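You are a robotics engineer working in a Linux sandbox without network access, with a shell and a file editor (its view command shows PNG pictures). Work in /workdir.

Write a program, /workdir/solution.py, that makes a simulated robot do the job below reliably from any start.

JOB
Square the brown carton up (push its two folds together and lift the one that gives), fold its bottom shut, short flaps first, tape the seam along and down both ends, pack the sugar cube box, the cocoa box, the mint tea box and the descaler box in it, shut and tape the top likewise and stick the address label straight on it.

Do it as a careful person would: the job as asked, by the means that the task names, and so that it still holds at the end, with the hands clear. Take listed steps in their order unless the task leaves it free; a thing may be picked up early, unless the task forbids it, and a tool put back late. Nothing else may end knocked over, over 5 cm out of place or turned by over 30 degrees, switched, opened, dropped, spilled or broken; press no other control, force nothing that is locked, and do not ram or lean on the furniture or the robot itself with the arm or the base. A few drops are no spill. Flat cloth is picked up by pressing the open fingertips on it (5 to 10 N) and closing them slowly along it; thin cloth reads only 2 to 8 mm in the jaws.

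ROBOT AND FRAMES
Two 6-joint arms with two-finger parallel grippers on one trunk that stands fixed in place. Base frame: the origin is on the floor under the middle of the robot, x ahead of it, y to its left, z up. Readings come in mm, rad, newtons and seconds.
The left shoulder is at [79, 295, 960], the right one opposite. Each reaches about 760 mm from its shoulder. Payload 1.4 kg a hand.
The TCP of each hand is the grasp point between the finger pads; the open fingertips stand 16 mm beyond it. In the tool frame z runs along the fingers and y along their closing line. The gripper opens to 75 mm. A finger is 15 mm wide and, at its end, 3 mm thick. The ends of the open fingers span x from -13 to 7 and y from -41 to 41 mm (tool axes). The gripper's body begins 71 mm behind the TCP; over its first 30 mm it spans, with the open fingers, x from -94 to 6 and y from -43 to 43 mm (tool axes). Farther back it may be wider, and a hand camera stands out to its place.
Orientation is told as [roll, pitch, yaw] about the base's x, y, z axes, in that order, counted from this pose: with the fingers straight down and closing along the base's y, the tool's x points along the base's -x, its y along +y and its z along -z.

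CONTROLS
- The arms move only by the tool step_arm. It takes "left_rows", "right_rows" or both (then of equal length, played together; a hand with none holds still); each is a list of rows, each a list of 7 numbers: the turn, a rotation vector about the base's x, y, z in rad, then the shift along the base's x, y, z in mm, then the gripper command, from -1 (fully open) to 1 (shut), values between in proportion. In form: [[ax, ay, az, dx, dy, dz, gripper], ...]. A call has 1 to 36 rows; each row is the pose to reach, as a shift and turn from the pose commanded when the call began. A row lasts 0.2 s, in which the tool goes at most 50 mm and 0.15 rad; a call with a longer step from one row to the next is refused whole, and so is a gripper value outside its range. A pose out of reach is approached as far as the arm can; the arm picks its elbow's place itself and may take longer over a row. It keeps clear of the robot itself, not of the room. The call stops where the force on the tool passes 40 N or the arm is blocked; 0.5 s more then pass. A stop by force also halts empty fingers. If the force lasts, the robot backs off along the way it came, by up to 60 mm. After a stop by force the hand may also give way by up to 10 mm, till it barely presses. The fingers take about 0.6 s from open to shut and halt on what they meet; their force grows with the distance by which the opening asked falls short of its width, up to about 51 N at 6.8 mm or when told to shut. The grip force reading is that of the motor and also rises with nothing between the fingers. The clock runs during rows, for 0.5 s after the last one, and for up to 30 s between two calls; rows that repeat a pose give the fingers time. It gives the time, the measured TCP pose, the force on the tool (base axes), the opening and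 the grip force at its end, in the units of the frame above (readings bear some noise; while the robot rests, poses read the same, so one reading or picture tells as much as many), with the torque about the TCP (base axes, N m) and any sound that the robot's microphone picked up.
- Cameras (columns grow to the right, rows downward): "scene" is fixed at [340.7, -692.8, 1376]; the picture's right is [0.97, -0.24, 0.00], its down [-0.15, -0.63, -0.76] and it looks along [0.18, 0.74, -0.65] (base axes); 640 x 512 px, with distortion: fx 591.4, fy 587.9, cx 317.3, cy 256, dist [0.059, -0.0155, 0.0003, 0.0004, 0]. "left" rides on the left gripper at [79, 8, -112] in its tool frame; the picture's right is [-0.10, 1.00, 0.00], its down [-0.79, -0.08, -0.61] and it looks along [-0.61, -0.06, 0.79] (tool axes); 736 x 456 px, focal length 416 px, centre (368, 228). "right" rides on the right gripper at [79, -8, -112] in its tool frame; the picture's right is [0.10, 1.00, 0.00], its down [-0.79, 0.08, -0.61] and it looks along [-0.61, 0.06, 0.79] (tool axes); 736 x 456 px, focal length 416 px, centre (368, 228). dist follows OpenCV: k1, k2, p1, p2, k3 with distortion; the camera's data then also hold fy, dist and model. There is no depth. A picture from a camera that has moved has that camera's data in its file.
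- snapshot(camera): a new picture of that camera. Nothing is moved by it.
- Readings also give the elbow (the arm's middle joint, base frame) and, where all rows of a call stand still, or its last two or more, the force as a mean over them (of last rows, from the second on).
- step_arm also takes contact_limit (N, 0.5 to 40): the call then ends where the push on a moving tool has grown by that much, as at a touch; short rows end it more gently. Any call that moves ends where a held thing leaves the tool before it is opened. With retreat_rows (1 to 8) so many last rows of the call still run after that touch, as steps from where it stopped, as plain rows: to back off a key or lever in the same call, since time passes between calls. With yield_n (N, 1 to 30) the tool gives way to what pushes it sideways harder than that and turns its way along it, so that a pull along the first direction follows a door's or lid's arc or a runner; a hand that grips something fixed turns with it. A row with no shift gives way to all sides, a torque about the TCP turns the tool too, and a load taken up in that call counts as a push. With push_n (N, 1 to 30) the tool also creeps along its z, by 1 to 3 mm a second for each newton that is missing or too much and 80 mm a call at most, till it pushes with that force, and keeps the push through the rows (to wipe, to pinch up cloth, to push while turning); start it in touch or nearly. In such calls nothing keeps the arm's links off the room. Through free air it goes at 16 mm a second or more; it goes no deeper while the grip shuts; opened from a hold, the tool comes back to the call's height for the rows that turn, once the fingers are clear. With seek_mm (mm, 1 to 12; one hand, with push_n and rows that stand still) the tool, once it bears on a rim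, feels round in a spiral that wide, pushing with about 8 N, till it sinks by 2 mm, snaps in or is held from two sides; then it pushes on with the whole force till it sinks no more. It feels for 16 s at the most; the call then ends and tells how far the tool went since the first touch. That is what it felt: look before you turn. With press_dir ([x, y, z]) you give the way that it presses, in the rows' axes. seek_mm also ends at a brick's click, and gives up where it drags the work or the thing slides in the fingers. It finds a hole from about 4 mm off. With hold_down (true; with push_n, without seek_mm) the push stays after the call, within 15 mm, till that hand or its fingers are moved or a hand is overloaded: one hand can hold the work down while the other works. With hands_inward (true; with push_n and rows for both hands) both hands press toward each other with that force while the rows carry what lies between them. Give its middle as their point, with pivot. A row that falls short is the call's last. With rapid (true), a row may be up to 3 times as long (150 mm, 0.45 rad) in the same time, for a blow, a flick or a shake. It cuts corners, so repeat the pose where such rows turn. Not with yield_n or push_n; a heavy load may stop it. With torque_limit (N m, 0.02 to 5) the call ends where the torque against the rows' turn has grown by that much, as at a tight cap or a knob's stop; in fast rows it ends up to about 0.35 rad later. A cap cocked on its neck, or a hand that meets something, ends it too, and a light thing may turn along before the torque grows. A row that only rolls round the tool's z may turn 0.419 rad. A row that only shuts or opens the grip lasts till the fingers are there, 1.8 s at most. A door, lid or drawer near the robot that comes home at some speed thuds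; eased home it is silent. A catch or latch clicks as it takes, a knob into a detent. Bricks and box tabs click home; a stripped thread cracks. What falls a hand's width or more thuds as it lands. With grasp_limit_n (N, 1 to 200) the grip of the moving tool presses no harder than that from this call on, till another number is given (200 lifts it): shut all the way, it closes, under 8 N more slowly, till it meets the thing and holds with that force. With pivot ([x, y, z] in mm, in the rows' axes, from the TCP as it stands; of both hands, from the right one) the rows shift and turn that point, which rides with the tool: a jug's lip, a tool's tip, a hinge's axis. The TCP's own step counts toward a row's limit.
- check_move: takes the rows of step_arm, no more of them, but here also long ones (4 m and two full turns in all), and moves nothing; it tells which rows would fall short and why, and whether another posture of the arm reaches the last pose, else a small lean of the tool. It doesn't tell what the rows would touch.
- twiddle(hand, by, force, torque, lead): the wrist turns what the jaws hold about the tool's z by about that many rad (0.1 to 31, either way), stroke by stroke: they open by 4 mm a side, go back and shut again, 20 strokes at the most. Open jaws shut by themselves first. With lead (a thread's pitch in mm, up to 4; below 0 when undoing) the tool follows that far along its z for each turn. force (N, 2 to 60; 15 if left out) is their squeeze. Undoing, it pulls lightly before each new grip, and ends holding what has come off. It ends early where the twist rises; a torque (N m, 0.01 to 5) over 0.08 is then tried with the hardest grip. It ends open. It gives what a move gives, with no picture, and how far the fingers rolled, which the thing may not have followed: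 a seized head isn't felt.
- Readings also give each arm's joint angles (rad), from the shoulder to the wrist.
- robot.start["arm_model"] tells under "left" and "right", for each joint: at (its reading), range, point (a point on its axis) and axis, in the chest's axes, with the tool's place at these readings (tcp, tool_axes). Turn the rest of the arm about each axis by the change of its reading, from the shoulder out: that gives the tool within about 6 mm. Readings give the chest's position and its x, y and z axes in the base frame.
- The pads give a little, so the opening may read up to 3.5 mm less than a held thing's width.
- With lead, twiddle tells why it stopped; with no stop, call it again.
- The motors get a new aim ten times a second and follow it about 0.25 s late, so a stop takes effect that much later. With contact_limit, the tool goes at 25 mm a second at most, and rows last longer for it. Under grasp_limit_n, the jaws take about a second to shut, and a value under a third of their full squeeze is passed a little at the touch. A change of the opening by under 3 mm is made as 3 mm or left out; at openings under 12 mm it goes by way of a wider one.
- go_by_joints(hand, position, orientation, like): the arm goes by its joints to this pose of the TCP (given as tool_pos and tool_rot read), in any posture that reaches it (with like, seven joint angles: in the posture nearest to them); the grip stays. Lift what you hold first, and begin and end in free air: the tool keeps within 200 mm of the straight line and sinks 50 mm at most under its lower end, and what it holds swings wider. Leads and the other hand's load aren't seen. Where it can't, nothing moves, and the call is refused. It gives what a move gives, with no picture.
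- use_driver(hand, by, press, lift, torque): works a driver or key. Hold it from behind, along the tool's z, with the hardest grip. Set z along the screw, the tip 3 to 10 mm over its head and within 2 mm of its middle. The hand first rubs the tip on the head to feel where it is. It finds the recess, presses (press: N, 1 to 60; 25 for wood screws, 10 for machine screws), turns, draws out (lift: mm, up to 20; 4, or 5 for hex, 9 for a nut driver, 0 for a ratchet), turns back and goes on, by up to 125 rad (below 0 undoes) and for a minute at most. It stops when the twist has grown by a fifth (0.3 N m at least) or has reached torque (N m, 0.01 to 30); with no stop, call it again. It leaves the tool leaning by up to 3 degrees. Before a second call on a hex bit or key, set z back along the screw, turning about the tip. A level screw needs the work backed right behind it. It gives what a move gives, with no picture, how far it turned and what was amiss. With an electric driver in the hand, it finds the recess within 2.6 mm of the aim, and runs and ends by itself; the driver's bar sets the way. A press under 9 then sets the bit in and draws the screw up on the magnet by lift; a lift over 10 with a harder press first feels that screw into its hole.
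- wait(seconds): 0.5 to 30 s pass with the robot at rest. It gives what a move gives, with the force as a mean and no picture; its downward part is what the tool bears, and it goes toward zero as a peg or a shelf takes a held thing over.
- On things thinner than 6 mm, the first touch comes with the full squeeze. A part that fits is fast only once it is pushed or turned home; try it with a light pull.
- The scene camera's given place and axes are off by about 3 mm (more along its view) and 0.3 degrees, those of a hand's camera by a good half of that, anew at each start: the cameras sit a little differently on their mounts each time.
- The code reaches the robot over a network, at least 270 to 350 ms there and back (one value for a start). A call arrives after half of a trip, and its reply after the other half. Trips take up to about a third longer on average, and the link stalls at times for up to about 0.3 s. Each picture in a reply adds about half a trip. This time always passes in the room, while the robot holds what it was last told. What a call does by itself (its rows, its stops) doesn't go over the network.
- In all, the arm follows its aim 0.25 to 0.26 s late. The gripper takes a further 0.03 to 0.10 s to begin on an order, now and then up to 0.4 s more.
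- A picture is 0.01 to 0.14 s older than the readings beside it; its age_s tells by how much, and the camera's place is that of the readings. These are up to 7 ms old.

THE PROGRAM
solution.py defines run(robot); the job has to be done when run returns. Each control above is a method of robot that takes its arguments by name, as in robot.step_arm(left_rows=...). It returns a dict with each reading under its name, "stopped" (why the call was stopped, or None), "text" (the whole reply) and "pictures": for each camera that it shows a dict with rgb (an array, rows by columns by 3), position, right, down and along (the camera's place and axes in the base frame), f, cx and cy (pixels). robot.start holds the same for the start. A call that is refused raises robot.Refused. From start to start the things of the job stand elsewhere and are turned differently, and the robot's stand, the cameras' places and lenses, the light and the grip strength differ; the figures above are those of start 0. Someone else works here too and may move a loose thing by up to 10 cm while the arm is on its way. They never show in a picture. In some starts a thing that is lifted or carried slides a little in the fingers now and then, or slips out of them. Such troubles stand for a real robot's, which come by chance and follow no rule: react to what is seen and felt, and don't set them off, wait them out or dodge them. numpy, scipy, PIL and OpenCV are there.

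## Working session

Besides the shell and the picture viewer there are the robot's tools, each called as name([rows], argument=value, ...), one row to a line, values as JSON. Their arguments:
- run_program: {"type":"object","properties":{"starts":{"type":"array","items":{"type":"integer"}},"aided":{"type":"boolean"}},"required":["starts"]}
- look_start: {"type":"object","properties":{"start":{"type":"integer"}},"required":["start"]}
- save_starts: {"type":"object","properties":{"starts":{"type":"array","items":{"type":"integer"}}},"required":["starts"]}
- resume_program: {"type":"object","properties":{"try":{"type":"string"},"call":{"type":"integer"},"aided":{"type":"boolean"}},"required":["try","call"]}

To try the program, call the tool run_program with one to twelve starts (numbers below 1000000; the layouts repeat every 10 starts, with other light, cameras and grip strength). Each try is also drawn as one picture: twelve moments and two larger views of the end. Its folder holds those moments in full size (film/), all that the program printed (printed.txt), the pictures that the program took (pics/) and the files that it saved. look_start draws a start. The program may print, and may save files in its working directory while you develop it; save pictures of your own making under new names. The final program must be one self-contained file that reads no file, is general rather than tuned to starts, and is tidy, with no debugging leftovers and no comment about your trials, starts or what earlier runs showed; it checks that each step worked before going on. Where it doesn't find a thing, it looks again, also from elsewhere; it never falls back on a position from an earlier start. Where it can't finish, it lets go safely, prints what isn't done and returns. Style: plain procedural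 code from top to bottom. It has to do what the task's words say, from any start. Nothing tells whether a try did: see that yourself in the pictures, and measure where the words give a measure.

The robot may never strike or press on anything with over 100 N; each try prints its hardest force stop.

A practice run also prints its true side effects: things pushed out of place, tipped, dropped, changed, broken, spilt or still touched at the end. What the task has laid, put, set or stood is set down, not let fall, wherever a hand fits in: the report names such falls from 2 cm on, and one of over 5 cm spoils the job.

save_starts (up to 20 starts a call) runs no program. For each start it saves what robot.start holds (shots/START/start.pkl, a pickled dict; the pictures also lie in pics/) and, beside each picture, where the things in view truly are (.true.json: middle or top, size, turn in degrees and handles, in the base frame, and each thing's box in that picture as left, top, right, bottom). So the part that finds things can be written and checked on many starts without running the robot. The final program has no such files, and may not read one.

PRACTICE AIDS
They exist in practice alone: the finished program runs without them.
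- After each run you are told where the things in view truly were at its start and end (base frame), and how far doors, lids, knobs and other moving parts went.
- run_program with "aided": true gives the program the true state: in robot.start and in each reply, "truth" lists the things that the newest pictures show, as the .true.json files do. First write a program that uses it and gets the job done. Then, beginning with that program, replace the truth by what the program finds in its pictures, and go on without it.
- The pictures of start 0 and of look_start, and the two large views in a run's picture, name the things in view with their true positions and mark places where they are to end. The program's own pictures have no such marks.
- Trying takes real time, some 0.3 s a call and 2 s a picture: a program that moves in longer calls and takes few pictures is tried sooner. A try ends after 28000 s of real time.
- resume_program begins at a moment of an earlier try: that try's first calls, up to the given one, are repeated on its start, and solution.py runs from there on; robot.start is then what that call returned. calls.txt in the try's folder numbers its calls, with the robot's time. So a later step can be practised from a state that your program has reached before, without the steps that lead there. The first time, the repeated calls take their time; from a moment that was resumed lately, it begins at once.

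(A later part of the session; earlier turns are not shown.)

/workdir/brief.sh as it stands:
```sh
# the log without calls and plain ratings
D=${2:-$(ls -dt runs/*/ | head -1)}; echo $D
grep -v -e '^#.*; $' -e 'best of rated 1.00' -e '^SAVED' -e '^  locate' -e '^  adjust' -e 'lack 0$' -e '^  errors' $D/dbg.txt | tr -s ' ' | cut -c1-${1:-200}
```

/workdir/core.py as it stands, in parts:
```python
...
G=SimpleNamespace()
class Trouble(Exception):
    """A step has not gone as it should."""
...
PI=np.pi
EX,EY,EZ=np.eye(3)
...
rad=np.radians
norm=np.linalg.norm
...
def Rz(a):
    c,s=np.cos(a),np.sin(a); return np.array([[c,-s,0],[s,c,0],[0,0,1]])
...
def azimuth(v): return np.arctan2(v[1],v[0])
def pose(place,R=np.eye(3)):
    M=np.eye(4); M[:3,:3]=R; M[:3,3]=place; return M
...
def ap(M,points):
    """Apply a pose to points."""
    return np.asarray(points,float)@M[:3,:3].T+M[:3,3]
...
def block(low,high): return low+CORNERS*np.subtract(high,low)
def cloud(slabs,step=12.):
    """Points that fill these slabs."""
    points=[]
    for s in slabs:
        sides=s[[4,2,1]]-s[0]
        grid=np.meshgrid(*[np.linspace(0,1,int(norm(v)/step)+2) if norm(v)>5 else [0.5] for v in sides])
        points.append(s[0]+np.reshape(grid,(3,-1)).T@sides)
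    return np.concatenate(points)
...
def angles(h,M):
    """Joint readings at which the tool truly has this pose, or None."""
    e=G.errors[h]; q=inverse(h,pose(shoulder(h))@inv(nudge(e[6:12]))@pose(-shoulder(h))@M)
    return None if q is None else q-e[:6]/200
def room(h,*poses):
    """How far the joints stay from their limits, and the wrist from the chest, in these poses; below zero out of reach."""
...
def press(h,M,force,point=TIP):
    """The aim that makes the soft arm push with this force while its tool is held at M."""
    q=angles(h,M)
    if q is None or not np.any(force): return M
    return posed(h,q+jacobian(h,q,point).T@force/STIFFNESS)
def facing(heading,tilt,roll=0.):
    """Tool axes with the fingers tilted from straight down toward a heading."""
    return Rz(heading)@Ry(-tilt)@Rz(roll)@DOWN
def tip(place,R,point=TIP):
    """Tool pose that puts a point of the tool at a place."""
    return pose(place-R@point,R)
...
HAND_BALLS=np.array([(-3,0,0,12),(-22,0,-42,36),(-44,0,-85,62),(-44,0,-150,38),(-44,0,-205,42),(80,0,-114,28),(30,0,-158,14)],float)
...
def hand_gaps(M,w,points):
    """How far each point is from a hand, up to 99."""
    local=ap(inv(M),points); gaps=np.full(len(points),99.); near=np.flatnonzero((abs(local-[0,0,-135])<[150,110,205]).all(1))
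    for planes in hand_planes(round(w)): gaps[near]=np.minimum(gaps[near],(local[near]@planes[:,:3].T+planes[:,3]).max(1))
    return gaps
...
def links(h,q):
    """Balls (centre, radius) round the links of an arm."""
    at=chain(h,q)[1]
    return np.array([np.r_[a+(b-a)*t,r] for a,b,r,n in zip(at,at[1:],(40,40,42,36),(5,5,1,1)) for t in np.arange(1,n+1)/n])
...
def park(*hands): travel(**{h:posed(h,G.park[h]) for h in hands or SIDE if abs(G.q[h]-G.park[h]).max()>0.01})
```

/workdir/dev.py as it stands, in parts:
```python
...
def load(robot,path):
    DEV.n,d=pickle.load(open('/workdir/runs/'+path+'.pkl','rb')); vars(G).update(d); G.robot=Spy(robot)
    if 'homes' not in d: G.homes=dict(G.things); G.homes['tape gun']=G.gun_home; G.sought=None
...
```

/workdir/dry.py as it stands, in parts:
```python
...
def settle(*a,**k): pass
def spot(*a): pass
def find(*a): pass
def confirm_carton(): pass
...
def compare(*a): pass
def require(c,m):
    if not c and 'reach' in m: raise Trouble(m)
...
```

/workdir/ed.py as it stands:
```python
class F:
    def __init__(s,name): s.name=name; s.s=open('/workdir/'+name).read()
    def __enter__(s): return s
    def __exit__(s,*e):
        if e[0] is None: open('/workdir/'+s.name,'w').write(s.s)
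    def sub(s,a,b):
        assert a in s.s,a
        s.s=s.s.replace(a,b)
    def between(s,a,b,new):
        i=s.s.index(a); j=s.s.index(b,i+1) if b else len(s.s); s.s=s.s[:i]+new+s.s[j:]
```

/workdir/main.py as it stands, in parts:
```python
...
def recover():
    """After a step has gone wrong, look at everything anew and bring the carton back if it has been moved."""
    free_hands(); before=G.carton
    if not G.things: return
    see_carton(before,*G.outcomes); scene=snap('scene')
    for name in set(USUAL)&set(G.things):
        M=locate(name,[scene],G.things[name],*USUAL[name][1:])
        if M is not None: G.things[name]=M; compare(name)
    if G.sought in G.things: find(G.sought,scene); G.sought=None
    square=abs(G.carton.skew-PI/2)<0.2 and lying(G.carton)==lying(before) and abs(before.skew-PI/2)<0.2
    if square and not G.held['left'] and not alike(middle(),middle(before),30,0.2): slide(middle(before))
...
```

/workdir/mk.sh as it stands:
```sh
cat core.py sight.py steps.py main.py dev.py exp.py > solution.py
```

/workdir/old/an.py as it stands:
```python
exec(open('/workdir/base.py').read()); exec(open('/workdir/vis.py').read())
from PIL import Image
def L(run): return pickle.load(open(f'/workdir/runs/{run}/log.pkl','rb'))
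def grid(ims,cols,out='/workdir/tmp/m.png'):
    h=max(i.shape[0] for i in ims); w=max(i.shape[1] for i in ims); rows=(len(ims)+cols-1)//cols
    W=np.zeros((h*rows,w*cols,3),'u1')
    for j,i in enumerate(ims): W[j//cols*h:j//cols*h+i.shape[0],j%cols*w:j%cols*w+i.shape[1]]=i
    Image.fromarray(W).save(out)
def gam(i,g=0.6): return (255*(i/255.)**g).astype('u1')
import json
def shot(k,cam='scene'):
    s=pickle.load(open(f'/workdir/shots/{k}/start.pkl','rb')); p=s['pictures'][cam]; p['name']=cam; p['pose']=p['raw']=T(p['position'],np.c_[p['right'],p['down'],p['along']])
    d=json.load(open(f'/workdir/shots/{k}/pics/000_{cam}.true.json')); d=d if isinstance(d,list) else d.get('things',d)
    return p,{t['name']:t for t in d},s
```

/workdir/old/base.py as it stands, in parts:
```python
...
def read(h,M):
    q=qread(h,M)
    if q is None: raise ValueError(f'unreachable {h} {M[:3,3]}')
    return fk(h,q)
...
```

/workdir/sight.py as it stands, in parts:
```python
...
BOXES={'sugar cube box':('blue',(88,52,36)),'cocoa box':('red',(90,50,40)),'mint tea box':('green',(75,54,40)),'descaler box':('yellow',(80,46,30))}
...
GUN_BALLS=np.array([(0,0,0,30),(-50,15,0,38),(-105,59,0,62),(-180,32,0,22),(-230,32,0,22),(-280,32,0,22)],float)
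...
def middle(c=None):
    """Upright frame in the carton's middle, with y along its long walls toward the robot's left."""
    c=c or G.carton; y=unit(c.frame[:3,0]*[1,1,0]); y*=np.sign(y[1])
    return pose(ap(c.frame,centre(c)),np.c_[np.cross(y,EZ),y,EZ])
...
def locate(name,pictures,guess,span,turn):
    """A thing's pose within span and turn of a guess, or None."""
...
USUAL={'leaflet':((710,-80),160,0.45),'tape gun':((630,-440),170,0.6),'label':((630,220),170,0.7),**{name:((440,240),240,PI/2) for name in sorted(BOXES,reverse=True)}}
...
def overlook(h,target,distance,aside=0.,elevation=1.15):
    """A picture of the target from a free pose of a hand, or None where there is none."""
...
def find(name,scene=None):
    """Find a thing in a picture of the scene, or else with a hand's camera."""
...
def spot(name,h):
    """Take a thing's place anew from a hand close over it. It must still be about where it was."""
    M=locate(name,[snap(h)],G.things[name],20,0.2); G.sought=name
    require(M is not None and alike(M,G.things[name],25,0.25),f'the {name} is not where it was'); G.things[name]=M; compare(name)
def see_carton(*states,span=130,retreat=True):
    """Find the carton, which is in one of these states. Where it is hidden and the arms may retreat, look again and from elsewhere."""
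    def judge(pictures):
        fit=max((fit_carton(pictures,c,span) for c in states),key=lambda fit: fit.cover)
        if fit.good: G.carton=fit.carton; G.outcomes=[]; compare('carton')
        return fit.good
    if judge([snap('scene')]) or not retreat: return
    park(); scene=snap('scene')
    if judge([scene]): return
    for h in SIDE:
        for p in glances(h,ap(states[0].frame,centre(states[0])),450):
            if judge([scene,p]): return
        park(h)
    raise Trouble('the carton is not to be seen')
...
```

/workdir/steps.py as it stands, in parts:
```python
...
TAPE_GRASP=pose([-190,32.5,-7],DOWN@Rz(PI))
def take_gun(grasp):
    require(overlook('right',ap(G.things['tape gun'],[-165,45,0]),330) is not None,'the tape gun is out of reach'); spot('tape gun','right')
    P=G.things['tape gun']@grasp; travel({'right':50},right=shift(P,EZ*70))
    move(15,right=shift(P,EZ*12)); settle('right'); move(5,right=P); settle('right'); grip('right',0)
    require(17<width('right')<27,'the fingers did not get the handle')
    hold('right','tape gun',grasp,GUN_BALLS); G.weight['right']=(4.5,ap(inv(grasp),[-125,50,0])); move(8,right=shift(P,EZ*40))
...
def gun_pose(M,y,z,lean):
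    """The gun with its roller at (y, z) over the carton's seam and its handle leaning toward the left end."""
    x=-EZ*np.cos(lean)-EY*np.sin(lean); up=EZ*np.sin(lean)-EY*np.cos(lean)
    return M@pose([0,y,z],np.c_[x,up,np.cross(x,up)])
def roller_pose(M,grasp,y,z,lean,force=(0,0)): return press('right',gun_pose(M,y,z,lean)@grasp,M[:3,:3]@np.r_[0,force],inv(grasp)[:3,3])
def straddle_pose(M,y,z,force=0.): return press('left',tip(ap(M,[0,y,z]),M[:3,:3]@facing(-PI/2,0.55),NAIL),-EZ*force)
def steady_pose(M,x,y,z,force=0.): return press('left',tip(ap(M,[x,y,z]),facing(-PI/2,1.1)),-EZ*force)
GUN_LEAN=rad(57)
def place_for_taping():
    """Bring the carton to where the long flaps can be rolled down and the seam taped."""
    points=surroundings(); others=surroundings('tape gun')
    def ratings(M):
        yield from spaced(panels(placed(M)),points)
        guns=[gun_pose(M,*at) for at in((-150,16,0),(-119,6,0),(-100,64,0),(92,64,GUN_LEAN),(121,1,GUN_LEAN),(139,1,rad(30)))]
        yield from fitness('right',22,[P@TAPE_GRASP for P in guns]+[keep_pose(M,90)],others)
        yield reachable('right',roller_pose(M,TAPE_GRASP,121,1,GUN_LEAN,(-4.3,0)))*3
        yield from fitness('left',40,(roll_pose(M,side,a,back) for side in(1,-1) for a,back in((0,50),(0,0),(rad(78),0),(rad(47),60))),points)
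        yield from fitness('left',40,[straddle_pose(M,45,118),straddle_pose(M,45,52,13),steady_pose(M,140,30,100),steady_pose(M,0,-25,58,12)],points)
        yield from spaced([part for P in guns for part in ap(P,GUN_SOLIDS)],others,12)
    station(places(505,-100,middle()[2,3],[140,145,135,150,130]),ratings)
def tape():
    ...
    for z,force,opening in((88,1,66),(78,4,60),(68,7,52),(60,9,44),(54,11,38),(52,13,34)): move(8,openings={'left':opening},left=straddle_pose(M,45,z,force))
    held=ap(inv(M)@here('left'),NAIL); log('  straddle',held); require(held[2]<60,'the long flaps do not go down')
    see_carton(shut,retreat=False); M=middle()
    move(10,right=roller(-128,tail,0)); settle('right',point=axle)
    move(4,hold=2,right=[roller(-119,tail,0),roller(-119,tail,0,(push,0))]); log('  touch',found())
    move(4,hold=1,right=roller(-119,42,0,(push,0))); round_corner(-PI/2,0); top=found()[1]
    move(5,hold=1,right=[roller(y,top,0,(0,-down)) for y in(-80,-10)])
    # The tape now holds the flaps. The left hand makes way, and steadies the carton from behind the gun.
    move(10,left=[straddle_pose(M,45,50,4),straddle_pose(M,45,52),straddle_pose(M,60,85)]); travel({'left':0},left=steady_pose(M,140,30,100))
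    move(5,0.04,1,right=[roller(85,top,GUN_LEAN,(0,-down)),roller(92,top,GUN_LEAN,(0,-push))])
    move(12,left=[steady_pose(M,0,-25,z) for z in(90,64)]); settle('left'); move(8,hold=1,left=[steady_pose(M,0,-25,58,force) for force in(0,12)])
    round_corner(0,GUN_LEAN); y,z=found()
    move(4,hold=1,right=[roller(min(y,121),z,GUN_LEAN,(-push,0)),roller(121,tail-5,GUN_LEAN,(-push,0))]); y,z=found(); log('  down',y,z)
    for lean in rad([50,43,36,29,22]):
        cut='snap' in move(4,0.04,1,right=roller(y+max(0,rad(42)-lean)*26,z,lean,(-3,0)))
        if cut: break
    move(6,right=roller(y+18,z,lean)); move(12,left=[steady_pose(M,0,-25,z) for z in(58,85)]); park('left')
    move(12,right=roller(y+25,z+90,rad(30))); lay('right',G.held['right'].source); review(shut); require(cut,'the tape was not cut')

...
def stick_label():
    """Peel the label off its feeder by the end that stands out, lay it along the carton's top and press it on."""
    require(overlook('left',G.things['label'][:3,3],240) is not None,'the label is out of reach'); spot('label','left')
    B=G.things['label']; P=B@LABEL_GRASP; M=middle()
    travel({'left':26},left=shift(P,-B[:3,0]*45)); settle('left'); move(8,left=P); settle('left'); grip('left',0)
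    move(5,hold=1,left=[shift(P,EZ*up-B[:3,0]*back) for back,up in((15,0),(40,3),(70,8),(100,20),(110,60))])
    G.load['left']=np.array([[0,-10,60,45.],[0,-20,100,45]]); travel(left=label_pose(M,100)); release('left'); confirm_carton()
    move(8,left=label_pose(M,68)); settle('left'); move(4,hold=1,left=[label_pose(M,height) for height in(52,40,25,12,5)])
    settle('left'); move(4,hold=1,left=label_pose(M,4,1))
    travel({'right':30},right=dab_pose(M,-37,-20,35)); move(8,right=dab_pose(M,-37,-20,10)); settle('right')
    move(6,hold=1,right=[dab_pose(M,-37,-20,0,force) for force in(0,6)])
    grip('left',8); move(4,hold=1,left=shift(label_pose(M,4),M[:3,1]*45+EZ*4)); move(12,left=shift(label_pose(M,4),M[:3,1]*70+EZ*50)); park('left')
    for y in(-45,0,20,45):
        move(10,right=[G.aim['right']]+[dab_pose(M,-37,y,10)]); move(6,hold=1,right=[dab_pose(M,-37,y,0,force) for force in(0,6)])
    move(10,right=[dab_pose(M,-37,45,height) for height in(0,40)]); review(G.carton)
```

```bash
cd /workdir; sh brief.sh 200 | grep -v -e "SEE [a-z]* [a-z]* box" -e "^ route" -e "SEE lea" -e "SEE lab"| tail -120
```

```text
 corner [103.1 60.1] 6
 corner [105.9 60.2] 6
 corner [106.1 60.2] 10
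 corner [107. 59.8] 14
 corner [108. 59.3] 18
#598 t=1645 R [337.4 64.7 995.8] e=[ 18. -15.7 32.7] F=[ 0. -7.9 -0.9] w=21.8; ['the left forearm leant on something, up to 6 N']
 corner [109.1 59.4] 22
#599 t=1646 R [336.8 64.8 995.3] e=[ 21.3 -19.2 31.6] F=[ 1.1 -8.9 -0.3] w=21.8; ['the left forearm leant on something, up to 8 N']
 corner [109.9 58.9] 26
#600 t=1647 R [335.6 64.4 995.9] e=[ 23.9 -23. 32.2] F=[ 1.1 -9.4 -0.3] w=21.8; ['the left forearm leant on something, up to 8 N']
 corner [111.1 59.3] 30
#601 t=1649 R [334.6 64.8 995.2] e=[ 26.8 -26.3 30.6] F=[ 0.6 -10.4 -0.4] w=21.8; ['the left forearm leant on something, up to 10 N']
 corner [112.2 58.9] 34
#602 t=1650 R [333.3 64.2 995.7] e=[ 29.6 -30.6 31.2] F=[ 2.3 -10.5 0.7] w=21.8; ['the left forearm leant on something, up to 11 N']
 corner [113.5 59.1] 38
#603 t=1651 R [332.3 64.9 995. ] e=[ 32.8 -33.7 29.6] F=[ 1.6 -11.4 -0.5] w=21.8; ['the left forearm leant on something, up to 13 N']
 corner [115.6 58.1] 42
#604 t=1653 R [331.4 64.7 994.5] e=[ 32.7 -34. 40.1] F=[ 2.7 -8.8 2.3] w=21.8; ['the left forearm leant on something, up to 13 N']
 corner [116.2 57.4] 46
#605 t=1654 R [331.5 64.9 994.5] e=[ 32.9 -33.6 47.4] F=[ 3. -9.1 4.3] w=21.8; ['the left forearm leant on something, up to 14 N']
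 corner [116.2 57.3] 50
#606 t=1655 R [331.2 65.1 994.3] e=[ 34.9 -35.4 49.4] F=[ 2.9 -11.4 2.6] w=21.8; ['the left forearm leant on something, up to 15 N']
 corner [116.8 56.9] 54
#607 t=1656 R [330.8 65.3 993.7] e=[ 35.6 -36.2 53.8] F=[ 0.7 -12. 2.9] w=21.8; ['the left forearm leant on something, up to 16 N']
 corner [117.2 56.2] 58
#608 t=1658 R [330.6 65.2 992.6] e=[ 31.7 -33.4 55.2] F=[ 0. -11.2 3.9] w=21.8; ['the left forearm leant on something, up to 15 N']
TROUBLE the roller does not go round an edge [('tape', 1041)]
#609 t=1660 L [538.1 -91.4 863.9] e=[ 12.6 -12.8 47.6] F=[-15.7 8.2 6.6] w=0.0; R [340.8 52.2 984. ] e=[ 9.6 -12.1 -11.1] F=[ 3.8 0.4 -4.1] w=21.8; ['right hand out of reach, approached as far as the 
#610 t=1661 L [538.4 -91.5 867.9] e=[ 0.3 -0.2 4.2] F=[-10.2 4.5 -0.5] w=0.0; ['the left forearm leant on something, up to 10 N']
#611 t=1662 R [341.7 50.7 983.5] e=[ 1. -1.6 -0.5] F=[1.1 1. 0.2] w=21.8; ['the left forearm leant on something, up to 10 N']
#612 t=1664 L [538. -53. 880.8] e=[-1.2 0.5 -7.4] F=[12.7 -5.8 -1.6] w=0.0; ['the left forearm leant on something, up to 6 N']
#614 t=1680 R [ 493. -387.5 965.3] e=[ 28.7 35.1 149.1] F=[-1.2 1. -2.4] w=21.8; ['the left forearm leant on something, up to 4 N', 'heard: snap']
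 carton ['scene'] [ 14.7 -15.2] [ 2.7 -0.2 0.2 0.1 -3.7 0.8] seen 0.99 agree 0.92 doubt 0.3 cover 42469
 carton ['scene'] [ 15. -15.1] [ 2.7 -0.1] seen 0.99 agree 0.93 doubt 0.3 cover 42501
 SEE carton [ 538. -116. 804.] 142 sk 89 [90 90 90 90 90 90 90 90]
 SEE tape gun [ 618. -287. 779.] 61 err [11.4 33.9 0. ] 15.6
 best of rated 0.61 @40 place_for_taping.<locals>.ratings
 best of rated 0.73 @7 shove_postures.<locals>.<lambda>
 best of rated -1.33 @3 shove_postures.<locals>.on_the_way
 carton ['scene'] [0. 0.2] [-0. -0.1] seen 0.70 agree 0.81 doubt 0.4 cover 23683
 SEE carton [ 538. -115. 804.] 141 sk 89 [90 90 90 90 90 90 90 90] err [-2.3 -0. 1.5] 0.2 true sk 89 [90 90 90 90 90 90 90 90] tilt 0
 carton ['scene'] [ 2.6 -1.9] [-0.1 -0. ] seen 1.00 agree 0.93 doubt 0.3 cover 42231
 SEE carton [ 523. -102. 804.] 140 sk 89 [90 90 90 90 90 90 90 90]
TROUBLE the tape gun is not where it was [('tape', 1013), ('take_gun', 971), ('spot', 572)]
 carton ['scene'] [-0. -0.] [ 0. -0.] seen 1.00 agree 0.94 doubt 0.3 cover 42257
 SEE carton [ 523. -102. 804.] 140 sk 89 [90 90 90 90 90 90 90 90]
 SEE tape gun [ 621. -292. 779.] 58 err [ 9.9 28.7 0. ] 13.0
 SEE tape gun [ 621. -292. 779.] 58 err [ 9.8 28.4 0. ] 12.8
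TROUBLE the tape gun is not where it was [('tape', 1013), ('take_gun', 971), ('spot', 572)]
 carton ['scene'] [ 0.1 -0.1] [0. 0.1] seen 1.00 agree 0.93 doubt 0.3 cover 42267
 SEE carton [ 523. -102. 804.] 140 sk 89 [90 90 90 90 90 90 90 90]
 SEE tape gun [ 621. -292. 779.] 58 err [ 9.9 28.6 0. ] 12.9
 SEE tape gun [ 621. -292. 779.] 58 err [ 9.8 28.3 0. ] 12.8
 SEE tape gun [ 629. -314. 779.] 46 err [-0.3 7. 0. ] 0.8
 carton ['scene'] [ 0.7 -0.2] [-0.1 1.8] seen 0.35 agree 0.65 doubt 1.1 cover 12969
 SEE carton [ 522. -101. 804.] 140 sk 91 [90 90 90 90 90 90 90 90] err [-3.4 1.2 1.5] 0.1 true sk 89 [90 90 90 90 90 90 90 90] tilt 0
 straddle [-0.3 65.6 45. ]
 carton ['scene'] [-2.7 2.7] [-0.1 -9.8] seen 0.28 agree 0.62 doubt 1.0 cover 11787
#686 t=1837 R [ 642.4 -192.2 997.1] e=[ 26. -26.3 24.4] F=[ 5.2 -3.8 -3.3] w=21.8; ['heard: rip']
 touch [-115.6 3.7]
#687 t=1840 R [ 644.2 -191.9 1030.6] e=[ 26.9 -26. 20.6] F=[ 8.7 -3.6 -6.8] w=21.8; ['heard: rip, rip']
 corner [-115.9 37.4] 6
 corner [-115.9 40.8] 6
 corner [-116.5 44. ] 6
 corner [-117.1 47.1] 6
 corner [-112.9 54.6] 6
#692 t=1847 R [ 636. -186.3 1052.9] e=[ 14.8 -13.1 30.6] F=[ 9.4 -2.2 -1. ] w=21.8; ['heard: rip']
 corner [-107. 59.5] 6
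 corner [-109.3 57.6] 10
 corner [-107. 60.] 6
 corner [-108.2 58.1] 10
 corner [-106.1 59.6] 14
 corner [-103.6 61.9] 6
 corner [-105.2 61.7] 10
 corner [-101.2 62.3] 6
 corner [-93.2 61.3] 6
#701 t=1863 R [ 562.5 -126.1 1054.5] e=[14.1 0.6 68.3] F=[ 4. -0.5 3.7] w=21.8; ['heard: rip, rip, rip']
#704 t=1879 R [ 432.6 -13.3 1030.6] e=[ 91.9 -60.9 85.9] F=[ 2.4 -0.3 4.2] w=21.8; ['heard: rip, rip, rip']
#705 t=1886 R [350. 51.3 995.4] e=[ 9. 4. 49.2] F=[ 3.5 0.3 -3.5] w=21.8; ['heard: rip, rip, rip']
 corner [92.1 59.5] 6
 corner [100.1 59.6] 6
 corner [115.6 54. ] 6
#713 t=1902 R [332.7 65.9 991.9] e=[-2.3 7.7 28.6] F=[-3.5 -4.8 -1.3] w=21.8; ['heard: rip']
 corner [114.3 54.9] 10
 corner [115.4 54.2] 14
 corner [114.8 54.9] 18
#716 t=1905 R [330.7 66.4 990.5] e=[ 3.8 1.6 35.1] F=[ 0. -5.5 -2.3] w=21.8; ['the left forearm leant on something, up to 14 N']
 corner [116. 53.8] 22
#717 t=1907 R [330.5 66.4 990.8] e=[ 4.7 0.3 38.6] F=[-1.9 -4.3 1.8] w=21.8; ['the left forearm leant on something, up to 14 N']
 corner [115.7 54.4] 26
#718 t=1908 R [330. 66.5 990.5] e=[ 7.7 -2.4 40.6] F=[-0.7 -6.4 -0.9] w=21.8; ['the left forearm leant on something, up to 10 N']
 corner [116.4 54.1] 30
#719 t=1909 R [329.5 66.8 990.7] e=[ 9.3 -3.9 43.9] F=[-1. -6. 2.2] w=21.8; ['the left forearm leant on something, up to 6 N']
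 corner [117. 54.3] 34
#720 t=1910 R [328.1 67.1 989.5] e=[11.3 -6.5 45. ] F=[-1.7 -7.8 1.3] w=21.8; ['the left forearm leant on something, up to 8 N']
 corner [118.6 52.8] 38
#721 t=1912 R [327.5 67.5 988.4] e=[10.3 -6.2 48.9] F=[-0.3 -5. 3.2] w=21.8; ['the left forearm leant on something, up to 7 N']
 corner [118.2 52.8] 42
#722 t=1913 R [327.7 68.5 988.4] e=[12.3 -6.8 52.1] F=[-1.3 -6.1 4. ] w=21.8; ['the left forearm leant on something, up to 8 N']
 corner [118.5 52.9] 46
#723 t=1914 R [327.1 68.4 987.7] e=[14.1 -9. 54.4] F=[-0.4 -8.4 1.1] w=21.8; ['the left forearm leant on something, up to 9 N']
 corner [119. 52.1] 50
#724 t=1915 R [325.9 69.7 986.3] e=[13.1 -8. 57.6] F=[-0.6 -7. 3.8] w=21.8; ['the left forearm leant on something, up to 10 N']
 corner [120.7 50.7] 54
#725 t=1917 R [320.6 75.9 942.4] e=[ 6.5 -0.5 17.1] F=[ 0.4 1. -2.5] w=21.8; ['the left forearm leant on something, up to 10 N']
 corner [124.3 12.9] 6
#726 t=1920 R [327.1 71.2 938.6] e=[-18.7 21.6 6.7] F=[-3.8 3.6 -1.3] w=21.8; ['heard: rip, rip']
 down 117.03790829030581 6.979589742900615
#729 t=1928 R [370.3 36.8 986. ] e=[-12.8 14.9 0.5] F=[-3.8 2.6 -7.2] w=21.8; ['heard: snap']
 carton ['scene'] [ 0.1 -0. ] [-0.1 -0.1] seen 1.00 agree 0.93 doubt 0.3 cover 42222
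 SEE carton [ 523. -102. 804.] 140 sk 89 [90 90 90 90 90 90 90 90]
== 22 put the tape gun back 38s 06:51:50
 SEE tape gun [ 627. -313. 779.] 46 err [-1.3 5.6 0. ] 0.2
 SEE tape gun [ 619. -384. 779.] 0 err [-1.3 1.4 0. ] -0.0
== 23 stick the label on 39s 06:52:08
 carton ['scene'] [ 0.7 -0.7] [0.1 0.4] seen 0.82 agree 0.91 doubt 0.4 cover 23636
 SEE carton [ 523. -102. 804.] 140 sk 90 [90 90 90 90 90 90 90 90] err [-2.3 -0.4 1.5] 0.2 true sk 89 [90 90 90 90 90 90 90 90] tilt 0
 carton ['scene'] [-1.1 1.6] [-0.3 0.2] seen 1.00 agree 0.93 doubt 0.3 cover 25054
 SEE carton [ 522. -100. 804.] 140 sk 89 [90 90 90 90 90 90 90 90]
== END 06:53:43
```

View /workdir/runs/094_start12/film.png

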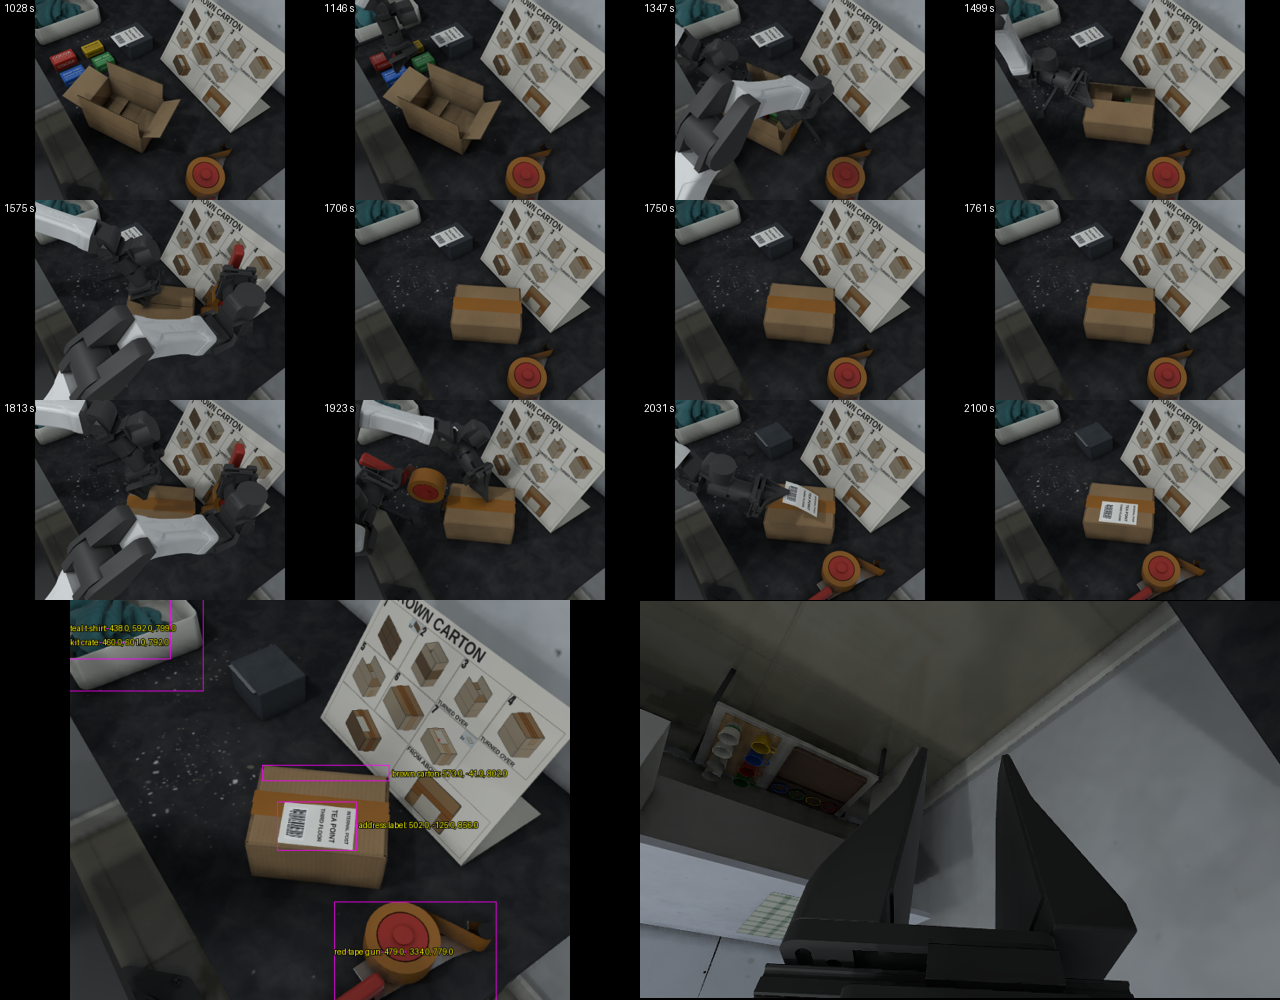

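```bash
cd /workdir && cat > t.py <<'E'
exec(open('an.py').read()); exec(open('steps.py').read())
VERB=False
DEV.n,d=pickle.load(open('runs/093_start12/st_20.pkl','rb')); vars(G).update(d)
def gap(Lp,P):
    q=angles('left',Lp)
    if q is None: return -99,0
    a=np.r_[links('left',q),np.c_[ap(Lp,HAND_BALLS[:,:3]),HAND_BALLS[:,3]]]; g=np.c_[ap(P,GUN_BALLS[:,:3]),GUN_BALLS[:,3]]
    D=cdist(a[:,:3],g[:,:3])-a[:,3:]-g[:,3]; return round(D.min()),np.unravel_index(D.argmin(),D.shape)
M=middle(); print(M[:3,3],np.degrees(azimuth(M[:3,1])))
for y,z in((100,59),(107,59.5),(115,54),(121,50),(124,13),(121,1)): print(y,z,gap(steady_pose(M,0,-25,58),gun_pose(M,y,z,GUN_LEAN)))
DEV.n,d=pickle.load(open('runs/091_start12/st_10.pkl','rb'))
def st(M,x,y,hd,tilt): return tip(ap(M,[x,y,58]),facing(hd,tilt))
for z0 in (803.7,877):
 for px,py,phi in((523,-100,139),(505,-100,140),(505,-115,135),(505,-100,145),(490,-130,140),(490,-100,150)):
  M=pose([px,py,z0],Rz(rad(phi-90))); out=[]
  for x,y,hd,tilt in product((0,40),(-25,-60,10),np.arange(-2.2,-0.7,0.2),np.arange(0.5,1.35,0.2)):
    Lp=st(M,x,y,hd,tilt); r=room('left',Lp,press('left',Lp,-EZ*12))
    if r>0.06: out.append((min(gap(Lp,gun_pose(M,*at))[0] for at in((92,62,GUN_LEAN),(123,55,GUN_LEAN),(123,1,GUN_LEAN),(125,1,rad(40)),(139,1,rad(25)))),round(r,2),x,y,round(hd,1),round(tilt,1)))
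  base=min(gap(st(M,0,-25,-PI/2,1.1),gun_pose(M,*at))[0] for at in((92,62,GUN_LEAN),(123,55,GUN_LEAN),(123,1,GUN_LEAN),(125,1,rad(40)),(139,1,rad(25))))
  print(z0,px,py,phi,'base',base,[tuple(map(float,o)) for o in sorted(out)[::-1][:3]])
E
python3 t.py
```

```text
[ 522.9 -100.4  803.7] 138.81109975538743
100 59 (6, (np.int64(5), np.int64(5)))
107 59.5 (6, (np.int64(5), np.int64(5)))
115 54 (10, (np.int64(5), np.int64(5)))
121 50 (14, (np.int64(5), np.int64(5)))
124 13 (41, (np.int64(5), np.int64(5)))
121 1 (43, (np.int64(14), np.int64(2)))
803.7 523 -100 139 base -2 [(22.0, 0.41, 40.0, -25.0, -1.6, 1.3), (17.0, 0.25, 40.0, 10.0, -1.8, 1.3), (17.0, 0.12, 40.0, -60.0, -1.6, 1.3)]
803.7 505 -100 140 base -1 [(28.0, 0.41, 40.0, -60.0, -1.6, 1.3), (24.0, 0.64, 40.0, -60.0, -1.4, 1.3), (24.0, 0.5, 40.0, -60.0, -1.4, 1.1)]
803.7 505 -115 135 base -6 [(16.0, 0.45, 40.0, -25.0, -1.6, 1.3), (12.0, 0.27, 40.0, 10.0, -1.8, 1.3), (9.0, 0.38, 40.0, -25.0, -1.6, 1.1)]
803.7 505 -100 145 base 6 [(56.0, 0.42, 40.0, -60.0, -1.6, 1.3), (48.0, 0.09, 40.0, -25.0, -1.8, 1.3), (44.0, 0.53, 40.0, -60.0, -1.4, 1.1)]
803.7 490 -130 140 base -1 [(46.0, 0.44, 40.0, -60.0, -1.6, 1.3), (41.0, 0.25, 40.0, -25.0, -1.8, 1.3), (35.0, 0.5, 40.0, -60.0, -1.4, 1.1)]
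803.7 490 -100 150 base 12 [(65.0, 0.43, 40.0, -60.0, -1.6, 1.3), (64.0, 0.28, 40.0, -60.0, -1.6, 1.1), (55.0, 0.27, 40.0, -25.0, -1.8, 1.3)]
877 523 -100 139 base -3 [(21.0, 0.41, 40.0, -25.0, -1.6, 1.3), (10.0, 0.52, 40.0, -60.0, -1.4, 1.3), (6.0, 0.5, 40.0, -25.0, -1.4, 1.1)]
877 505 -100 140 base -1 [(28.0, 0.26, 40.0, -60.0, -1.6, 1.3), (24.0, 0.42, 40.0, -25.0, -1.6, 1.3), (22.0, 0.23, 40.0, -25.0, -1.6, 1.1)]
877 505 -115 135 base -17 [(12.0, 0.27, 40.0, 10.0, -1.8, 1.3), (10.0, 0.44, 40.0, -25.0, -1.6, 1.3), (1.0, 0.13, 40.0, -60.0, -1.6, 1.3)]
877 505 -100 145 base 6 [(51.0, 0.28, 40.0, -60.0, -1.6, 1.3), (40.0, 0.62, 40.0, -60.0, -1.4, 1.3), (39.0, 0.33, 40.0, -60.0, -1.4, 1.1)]
877 490 -130 140 base -1 [(40.0, 0.3, 40.0, -60.0, -1.6, 1.3), (29.0, 0.3, 40.0, -60.0, -1.4, 1.1), (28.0, 0.68, 40.0, -60.0, -1.4, 1.3)]
877 490 -100 150 base 12 [(65.0, 0.42, 40.0, -60.0, -1.6, 1.3), (55.0, 0.18, 40.0, -25.0, -1.8, 1.3), (50.0, 0.52, 40.0, -60.0, -1.4, 1.1)]
```

```bash
cd /workdir && cat > t.py <<'E'
from ed import F
with F('steps.py') as f:
    f.sub('''def steady_pose(M,x,y,z,force=0.): return press('left',tip(ap(M,[x,y,z]),facing(-PI/2,1.1)),-EZ*force)
''','''def steady_pose(M,z,force=0.,x=40,y=-55): return press('left',tip(ap(M,[x,y,z]),facing(-1.6,1.25)),-EZ*force)
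def gun_gap(P,guns):
    """Least distance from the left arm, with its hand at P, to the gun in any of these poses."""
    arm=links('left',angles('left',P)); centres=np.concatenate([ap(gun,GUN_BALLS[:,:3]) for gun in guns])
    return (cdist(arm[:,:3],centres)-arm[:,3:]-np.tile(GUN_BALLS[:,3],len(guns))).min()
''')
    f.sub("steady_pose(M,140,30,100),steady_pose(M,0,-25,58,12)],points)\n","steady_pose(M,100,0,140,30),steady_pose(M,58,12)],points)\n        yield gun_gap(steady_pose(M,58),[gun_pose(M,y,58,GUN_LEAN) for y in(92,123)])/36\n")
    f.sub("left=steady_pose(M,140,30,100))","left=steady_pose(M,100,0,140,30))")
    f.sub("steady_pose(M,0,-25,z)","steady_pose(M,z)")
    f.sub("steady_pose(M,0,-25,58,force)","steady_pose(M,58,force)")
    f.sub("[140,145,135,150,130]","[145,140,150,135,155]")
    f.sub('''require(overlook('right',ap(G.things['tape gun'],[-165,45,0]),330) is not None,'the tape gun is out of reach'); spot('tape gun','right')''','''inspect('tape gun','right',[-165,45,0],330)''')
    f.sub('''require(overlook('left',G.things['label'][:3,3],240) is not None,'the label is out of reach'); spot('label','left')''','''inspect('label','left',[0,0,0],240)''')
with F('sight.py') as f:
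    f.sub('def see_carton(','''def inspect(name,h,point,distance):
    """Take a thing's place anew from a hand's camera that looks at a point of it."""
    for _ in range(3):
        before=G.things[name]; p=overlook(h,ap(before,point),distance); require(p is not None,f'the {name} is out of reach')
        M=locate(name,[p],before,60,0.45)
        if M is None: park(h); find(name); continue
        G.things[name]=M; compare(name)
        if norm(ap(M,point)-ap(before,point))<40: return
    raise Trouble(f'the {name} is not to be seen from near')
def see_carton(''')
with F('main.py') as f:
    f.sub("for name in set(USUAL)&set(G.things):","for name in set(G.things)&{'label',*BOXES}:")
with F('dry.py') as f: f.sub("def spot(*a): pass","def spot(*a): pass\ndef inspect(name,h,point,distance): overlook(h,ap(G.things[name],point),distance)")
E
python3 t.py; cat dryall.sh; time sh dryall.sh
```

```text
(python3 dry.py 0 1 2 3 4 $1 > tmp/d1.txt 2>&1 &  python3 dry.py 5 6 7 8 9 $1 > tmp/d2.txt 2>&1; wait); cat tmp/d1.txt tmp/d2.txt | tr -s ' ' | sed 's/\. /,/g' | cut -c1-210
== layout 0 front 311.0
 open the carton: -> [ 510,-129.] 90 1s ['thing 3.52 right tape gun tcp[ 425,-316,770.] at[ 503,-378,808.] tool[-92,-27,-46.]'] 
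 fold the short bottom flaps: -> [435,-20.] 90 2s ['arms -6.82 L[-2,75,14.] R[ -2,-75,14.]'] 
Traceback (most recent call last):
 File "/workdir/dry.py", line 88, in <module>
 try: step(*args)
 ~~~~^^^^^^^
 File "/workdir/steps.py", line 279, in fold_long
 place_for_taping(); M=middle(); start=G.carton.flaps[flap]
 ~~~~~~~~~~~~~~~~^^
 File "/workdir/steps.py", line 341, in place_for_taping
 station(places(505,-100,middle()[2,3],[145,140,150,135,155]),ratings)
 ~~~~~~~^^^^^^^^^^^^^^^^^^^^^^^^^^^^^^^^^^^^^^^^^^^^^^^^^^^^^^^^^^^^^^
 File "/workdir/steps.py", line 160, in station
 place=best(options,ratings)
 File "/workdir/steps.py", line 8, in best
 for rating in ratings(option):
 ~~~~~~~^^^^^^^^
 File "/workdir/steps.py", line 339, in ratings
 yield gun_gap(steady_pose(M,58),[gun_pose(M,y,58,GUN_LEAN) for y in(92,123)])/36
 ~~~~~~~^^^^^^^^^^^^^^^^^^^^^^^^^^^^^^^^^^^^^^^^^^^^^^^^^^^^^^^^^^^^^^^^
 File "/workdir/steps.py", line 326, in gun_gap
 arm=links('left',angles('left',P)); centres=np.concatenate([ap(gun,GUN_BALLS[:,:3]) for gun in guns])
 File "/workdir/core.py", line 231, in links
 at=chain(h,q)[1]
 ~~~~~^^^^^
 File "/workdir/core.py", line 90, in chain
 s=-SIDE[h]; R=Rz(s*q[0]); joints=[shoulder(h)+R@[20,0,0]]
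 ~^^^
TypeError: 'NoneType' object is not subscriptable
== layout 5 front 358.0
 open the carton: -> [ 510,-159.] 90 2s ['thing 2.56 right tape gun tcp[ 596,-373,768.] at[ 579,-433,808.] tool[ 8,-42,-61.]'] 
 fold the short bottom flaps: -> [450,-20.] 90 3s ['arms -6.82 L[-2,75,14.] R[ -2,-75,14.]'] 
Traceback (most recent call last):
 File "/workdir/dry.py", line 88, in <module>
 try: step(*args)
 ~~~~^^^^^^^
 File "/workdir/steps.py", line 279, in fold_long
 place_for_taping(); M=middle(); start=G.carton.flaps[flap]
 ~~~~~~~~~~~~~~~~^^
 File "/workdir/steps.py", line 341, in place_for_taping
 station(places(505,-100,middle()[2,3],[145,140,150,135,155]),ratings)
 ~~~~~~~^^^^^^^^^^^^^^^^^^^^^^^^^^^^^^^^^^^^^^^^^^^^^^^^^^^^^^^^^^^^^^
 File "/workdir/steps.py", line 160, in station
 place=best(options,ratings)
 File "/workdir/steps.py", line 8, in best
 for rating in ratings(option):
 ~~~~~~~^^^^^^^^
 File "/workdir/steps.py", line 339, in ratings
 yield gun_gap(steady_pose(M,58),[gun_pose(M,y,58,GUN_LEAN) for y in(92,123)])/36
 ~~~~~~~^^^^^^^^^^^^^^^^^^^^^^^^^^^^^^^^^^^^^^^^^^^^^^^^^^^^^^^^^^^^^^^^
 File "/workdir/steps.py", line 326, in gun_gap
 arm=links('left',angles('left',P)); centres=np.concatenate([ap(gun,GUN_BALLS[:,:3]) for gun in guns])
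 File "/workdir/core.py", line 231, in links
 at=chain(h,q)[1]
 ~~~~~^^^^^
 File "/workdir/core.py", line 90, in chain
 s=-SIDE[h]; R=Rz(s*q[0]); joints=[shoulder(h)+R@[20,0,0]]
 ~^^^
TypeError: 'NoneType' object is not subscriptable
real	0m13.296s
user	0m23.739s
sys	0m0.507s
```

```bash
cd /workdir && cat > t.py <<'E'
from ed import F
with F('steps.py') as f:
    f.sub('''    arm=links('left',angles('left',P)); centres''','''    if room('left',P)<0: return -99.
    arm=links('left',angles('left',P)); centres''')
E
python3 t.py; time sh dryall.sh -a | grep -v -e "-> \[[^]]*\] [0-9]* [0-9]s *$" | sed "s/\['arms -6.82 L\[-2,75,14.\] R\[ -2,-75,14.\]'\]//" | cut -c1-190
```

```text
== layout 0 front 311.0
 open the carton: -> [ 510,-129.] 90 1s ['thing 3.52 right tape gun tcp[ 425,-316,770.] at[ 503,-378,808.] tool[-92,-27,-46.]'] 
 fold the short bottom flaps: -> [435,-20.] 90 2s  
 fold the far long flap: -> [435,-20.] 90 9s ['room -1.00 right pressed line 139 #6'] ['-10.00 @2 shove_postures', '-10.00 @23 shove_postures'] out of reach right[279, 342, 161, 154, 139]
== layout 1 front 318.0
 open the carton: -> [510,-69.] 90 1s ['thing 3.55 right tape gun tcp[ 428,-248,770.] at[ 503,-317,808.] tool[-95,-27,-46.]'] 
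 fold the short bottom flaps: -> [420,-20.] 90 2s  
 fold the far long flap: -> [420,-20.] 90 8s ['room -1.00 right pressed line 139 #6'] ['-10.00 @2 shove_postures', '-10.00 @23 shove_postures'] out of reach right[279, 342, 161, 154, 139]
== layout 2 front 315.0
 open the carton: -> [495,-69.] 90 2s ['0.51 @6 square_place'] 
 square the carton: -> [495,-5.] 90 4s ['thing 3.18 right tape gun tcp[ 475,-266,826.] at[ 491,-268,808.] tool[-13,-3,19.]'] 
 fold the short bottom flaps: -> [435,10.] 90 2s  
 fold the far long flap: -> [435,10.] 90 7s ['room -1.00 right pressed line 139 #6'] ['-10.00 @2 shove_postures', '-10.00 @23 shove_postures'] out of reach right[279, 342, 161, 154, 139]
== layout 3 front 307.0
 open the carton: -> [ 495,-159.] 90 2s ['thing 3.41 left label tcp[493,80,770.] at[559,116,825.] tool[-72,27,-53.]'] ['0.40 @6 square_place'] 
 fold the short bottom flaps: -> [435,-20.] 90 2s  
 fold the far long flap: -> [505,-70.] 150 18s ['-0.35 @51 place_for_taping', '-0.91 @7 shove_postures', '0.50 @1 shove_postures'] 
 fold the near long flap: -> [505,-70.] 150 11s ['-0.35 @51 place_for_taping'] 
 tape the seam: -> [505,-70.] 150 17s ['room 0.03 right pressed line 374 #0', 'arms -3.01 L[-0,47,69.] R[ 10,-54,218.]'] ['-0.35 @51 place_for_taping'] 
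 lay the carton down: -> [480,-20.] 90 6s ['-0.30 @7 shove_postures'] 
 fold the short top flaps: -> [425,-40.] 156 4s ['room 0.01 right pressed line 267 #3'] 
 fold the far long flap: -> [520,-70.] 145 20s ['-1.54 @51 place_for_taping', '0.22 @7 shove_postures', '0.48 @28 shove_postures'] 
 fold the near long flap: -> [520,-70.] 145 9s ['room 0.03 left'] ['-1.54 @51 place_for_taping'] 
 tape the seam: -> [520,-70.] 145 12s ['room -0.18 right pressed line 374 #0', 'arms -0.01 L[ 0,47,69.] R[ 10,-52,213.]'] ['-1.54 @51 place_for_taping'] 
== layout 4 front 265.0
 open the carton: -> [ 495,-144.] 90 3s ['-0.18 @44 square_place'] 
 fold the short bottom flaps: -> [420,-20.] 90 2s  
 fold the far long flap: -> [420,-20.] 90 9s ['room -1.00 right pressed line 139 #6'] ['-0.71 @51 place_for_taping', '-10.00 @2 shove_postures', '-10.00 @23 shove_postures'] out of reach rig
== layout 5 front 358.0
 open the carton: -> [ 510,-159.] 90 2s ['thing 2.56 right tape gun tcp[ 596,-373,768.] at[ 579,-433,808.] tool[ 8,-42,-61.]'] 
 fold the short bottom flaps: -> [450,-20.] 90 2s  
 fold the far long flap: -> [450,-20.] 90 9s ['room -1.00 right pressed line 139 #6'] ['-10.00 @2 shove_postures', '-10.00 @23 shove_postures'] out of reach right[279, 342, 161, 154, 139]
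== layout 6 front 250.0
 fold the short bottom flaps: -> [435,-20.] 90 2s  
 fold the far long flap: -> [435,-20.] 90 7s ['room -1.00 right pressed line 139 #6'] ['-10.00 @2 shove_postures', '-10.00 @23 shove_postures'] out of reach right[279, 342, 161, 154, 139]
== layout 7 front 350.0
 open the carton: -> [ 525,-174.] 90 2s ['0.54 @1 open_folds'] 
 fold the short bottom flaps: -> [450,-20.] 90 3s  
 fold the far long flap: -> [450,-20.] 90 8s ['room -1.00 right pressed line 139 #6'] ['-10.00 @2 shove_postures', '-10.00 @23 shove_postures'] out of reach right[279, 342, 161, 154, 139]
== layout 8 front 239.0
 open the carton: -> [ 495,-129.] 90 2s ['0.03 @6 square_place'] 
 square the carton: -> [495,-65.] 90 5s ['thing 1.36 right tape gun tcp[ 475,-316,826.] at[ 470,-315,808.] tool[ 7,-1,17.]'] 
 fold the short bottom flaps: -> [405,-20.] 90 2s  
 fold the far long flap: -> [405,-20.] 90 7s ['room -1.00 right pressed line 139 #6'] ['-10.00 @2 shove_postures', '-10.00 @23 shove_postures'] out of reach right[279, 342, 161, 154, 139]
== layout 9 front 298.0
 open the carton: -> [495,-99.] 90 1s ['thing 0.62 right tape gun tcp[ 419,-311,770.] at[ 463,-347,808.] tool[-49,-19,-44.]'] 
 fold the short bottom flaps: -> [435,-20.] 90 3s  
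 fold the far long flap: -> [435,-20.] 90 8s ['room -1.00 right pressed line 139 #6'] ['-10.00 @2 shove_postures', '-10.00 @23 shove_postures'] out of reach right[279, 342, 161, 154, 139]
real	3m43.320s
user	5m19.931s
sys	0m0.809s
```

```bash
cd /workdir && cat > t.py <<'E'
exec(open('an.py').read()); exec(open('steps.py').read())
VERB=False
DEV.n,d=pickle.load(open('runs/093_start12/st_20.pkl','rb')); vars(G).update(d)
G.errors={'left':np.zeros(18),'right':np.zeros(18),'scene':np.zeros(6)}
def st(M,x,y,hd,tilt): return tip(ap(M,[x,y,58]),facing(hd,tilt))
def allgap(Lp,guns):
    a=np.r_[links('left',angles('left',Lp)),np.c_[ap(Lp,HAND_BALLS[:,:3]),HAND_BALLS[:,3]]]; c=np.concatenate([ap(g,GUN_BALLS[:,:3]) for g in guns])
    return (cdist(a[:,:3],c)-a[:,3:]-np.tile(GUN_BALLS[:,3],len(guns))).min()
for z0 in (803.7,877):
 for px,py,phi in((520,-100,140),(505,-115,135),(505,-70,135),(490,-130,135),(490,-115,130)):
  M=pose([px,py,z0],Rz(rad(phi-90))); walls=cloud([ap(M,block((-78,-108,-50),(78,108,52)))],10); line=''
  for lean in (57,65,73):
   ln=rad(lean); guns=[gun_pose(M,*at) for at in((92,62,ln),(123,55,ln),(123,25,ln),(123,1,ln),(125,1,rad(45)),(139,1,rad(28)))]; out=[]
   rr=room('right',*[g@TAPE_GRASP for g in guns],roller_pose(M,TAPE_GRASP,121,1,ln,(-5,0)),roller_pose(M,TAPE_GRASP,92,62,ln,(0,-8)))
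   for x,y,hd,tilt in product((-30,10,45),(10,-25,-60),np.arange(-2.0,-0.5,0.2),np.arange(0.3,1.35,0.2)):
    Lp=st(M,x,y,hd,tilt)
    if room('left',Lp,press('left',Lp,-EZ*12))>0.1 and hand_gaps(Lp,0,walls[norm(walls-Lp[:3,3],axis=1)>40]).min()>6: out.append((round(allgap(Lp,guns)),x,y,round(float(hd),1),round(float(tilt),1)))
   line+=f' | {lean} room {rr:.2f} {max(out)}'
  print(z0,px,py,phi,line)
E
python3 t.py
```

```text
803.7 520 -100 140  | 57 room 0.08 (32, 45, -25, -1.6, 1.3) | 65 room -0.03 (32, 45, -25, -1.6, 1.3) | 73 room -0.13 (32, 45, -25, -1.6, 1.3)
803.7 505 -115 135  | 57 room 0.02 (20, 45, -25, -1.6, 1.3) | 65 room -0.12 (23, 45, -25, -1.6, 1.3) | 73 room -0.23 (24, 45, -25, -1.6, 1.3)
803.7 505 -70 135  | 57 room 0.02 (9, 45, -25, -1.4, 1.1) | 65 room -0.12 (13, 45, -25, -1.6, 1.3) | 73 room -0.23 (22, 45, -25, -1.6, 1.3)
803.7 490 -130 135  | 57 room -0.13 (24, 45, -25, -1.6, 1.3) | 65 room -0.27 (24, 45, -25, -1.6, 1.3) | 73 room -0.38 (25, 45, -25, -1.6, 1.1)
803.7 490 -115 130  | 57 room -0.07 (6, 45, 10, -1.8, 1.3) | 65 room -0.20 (14, 45, -25, -1.6, 1.3) | 73 room -0.30 (14, 45, -25, -1.6, 1.3)
877 520 -100 140  | 57 room 0.14 (28, 45, -25, -1.6, 1.3) | 65 room -0.01 (23, 45, -25, -1.6, 1.3) | 73 room -0.13 (20, 45, -25, -1.6, 1.3)
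877 505 -115 135  | 57 room 0.02 (19, 45, 10, -1.8, 1.3) | 65 room -0.12 (13, 45, 10, -1.8, 1.3) | 73 room -0.23 (10, 45, -25, -1.4, 1.1)
877 505 -70 135  | 57 room 0.02 (0, 45, 10, -1.8, 1.3) | 65 room -0.12 (3, 45, 10, -1.6, 1.3) | 73 room -0.23 (3, 45, 10, -1.6, 1.3)
877 490 -130 135  | 57 room -0.13 (21, 45, -25, -1.6, 1.3) | 65 room -0.27 (19, 45, 10, -1.8, 1.3) | 73 room -0.38 (19, 45, 10, -1.8, 1.3)
877 490 -115 130  | 57 room -0.07 (-4, 45, 10, -1.8, 1.3) | 65 room -0.20 (-4, 45, 10, -1.6, 1.3) | 73 room -0.30 (-4, 45, 10, -1.6, 1.3)
```

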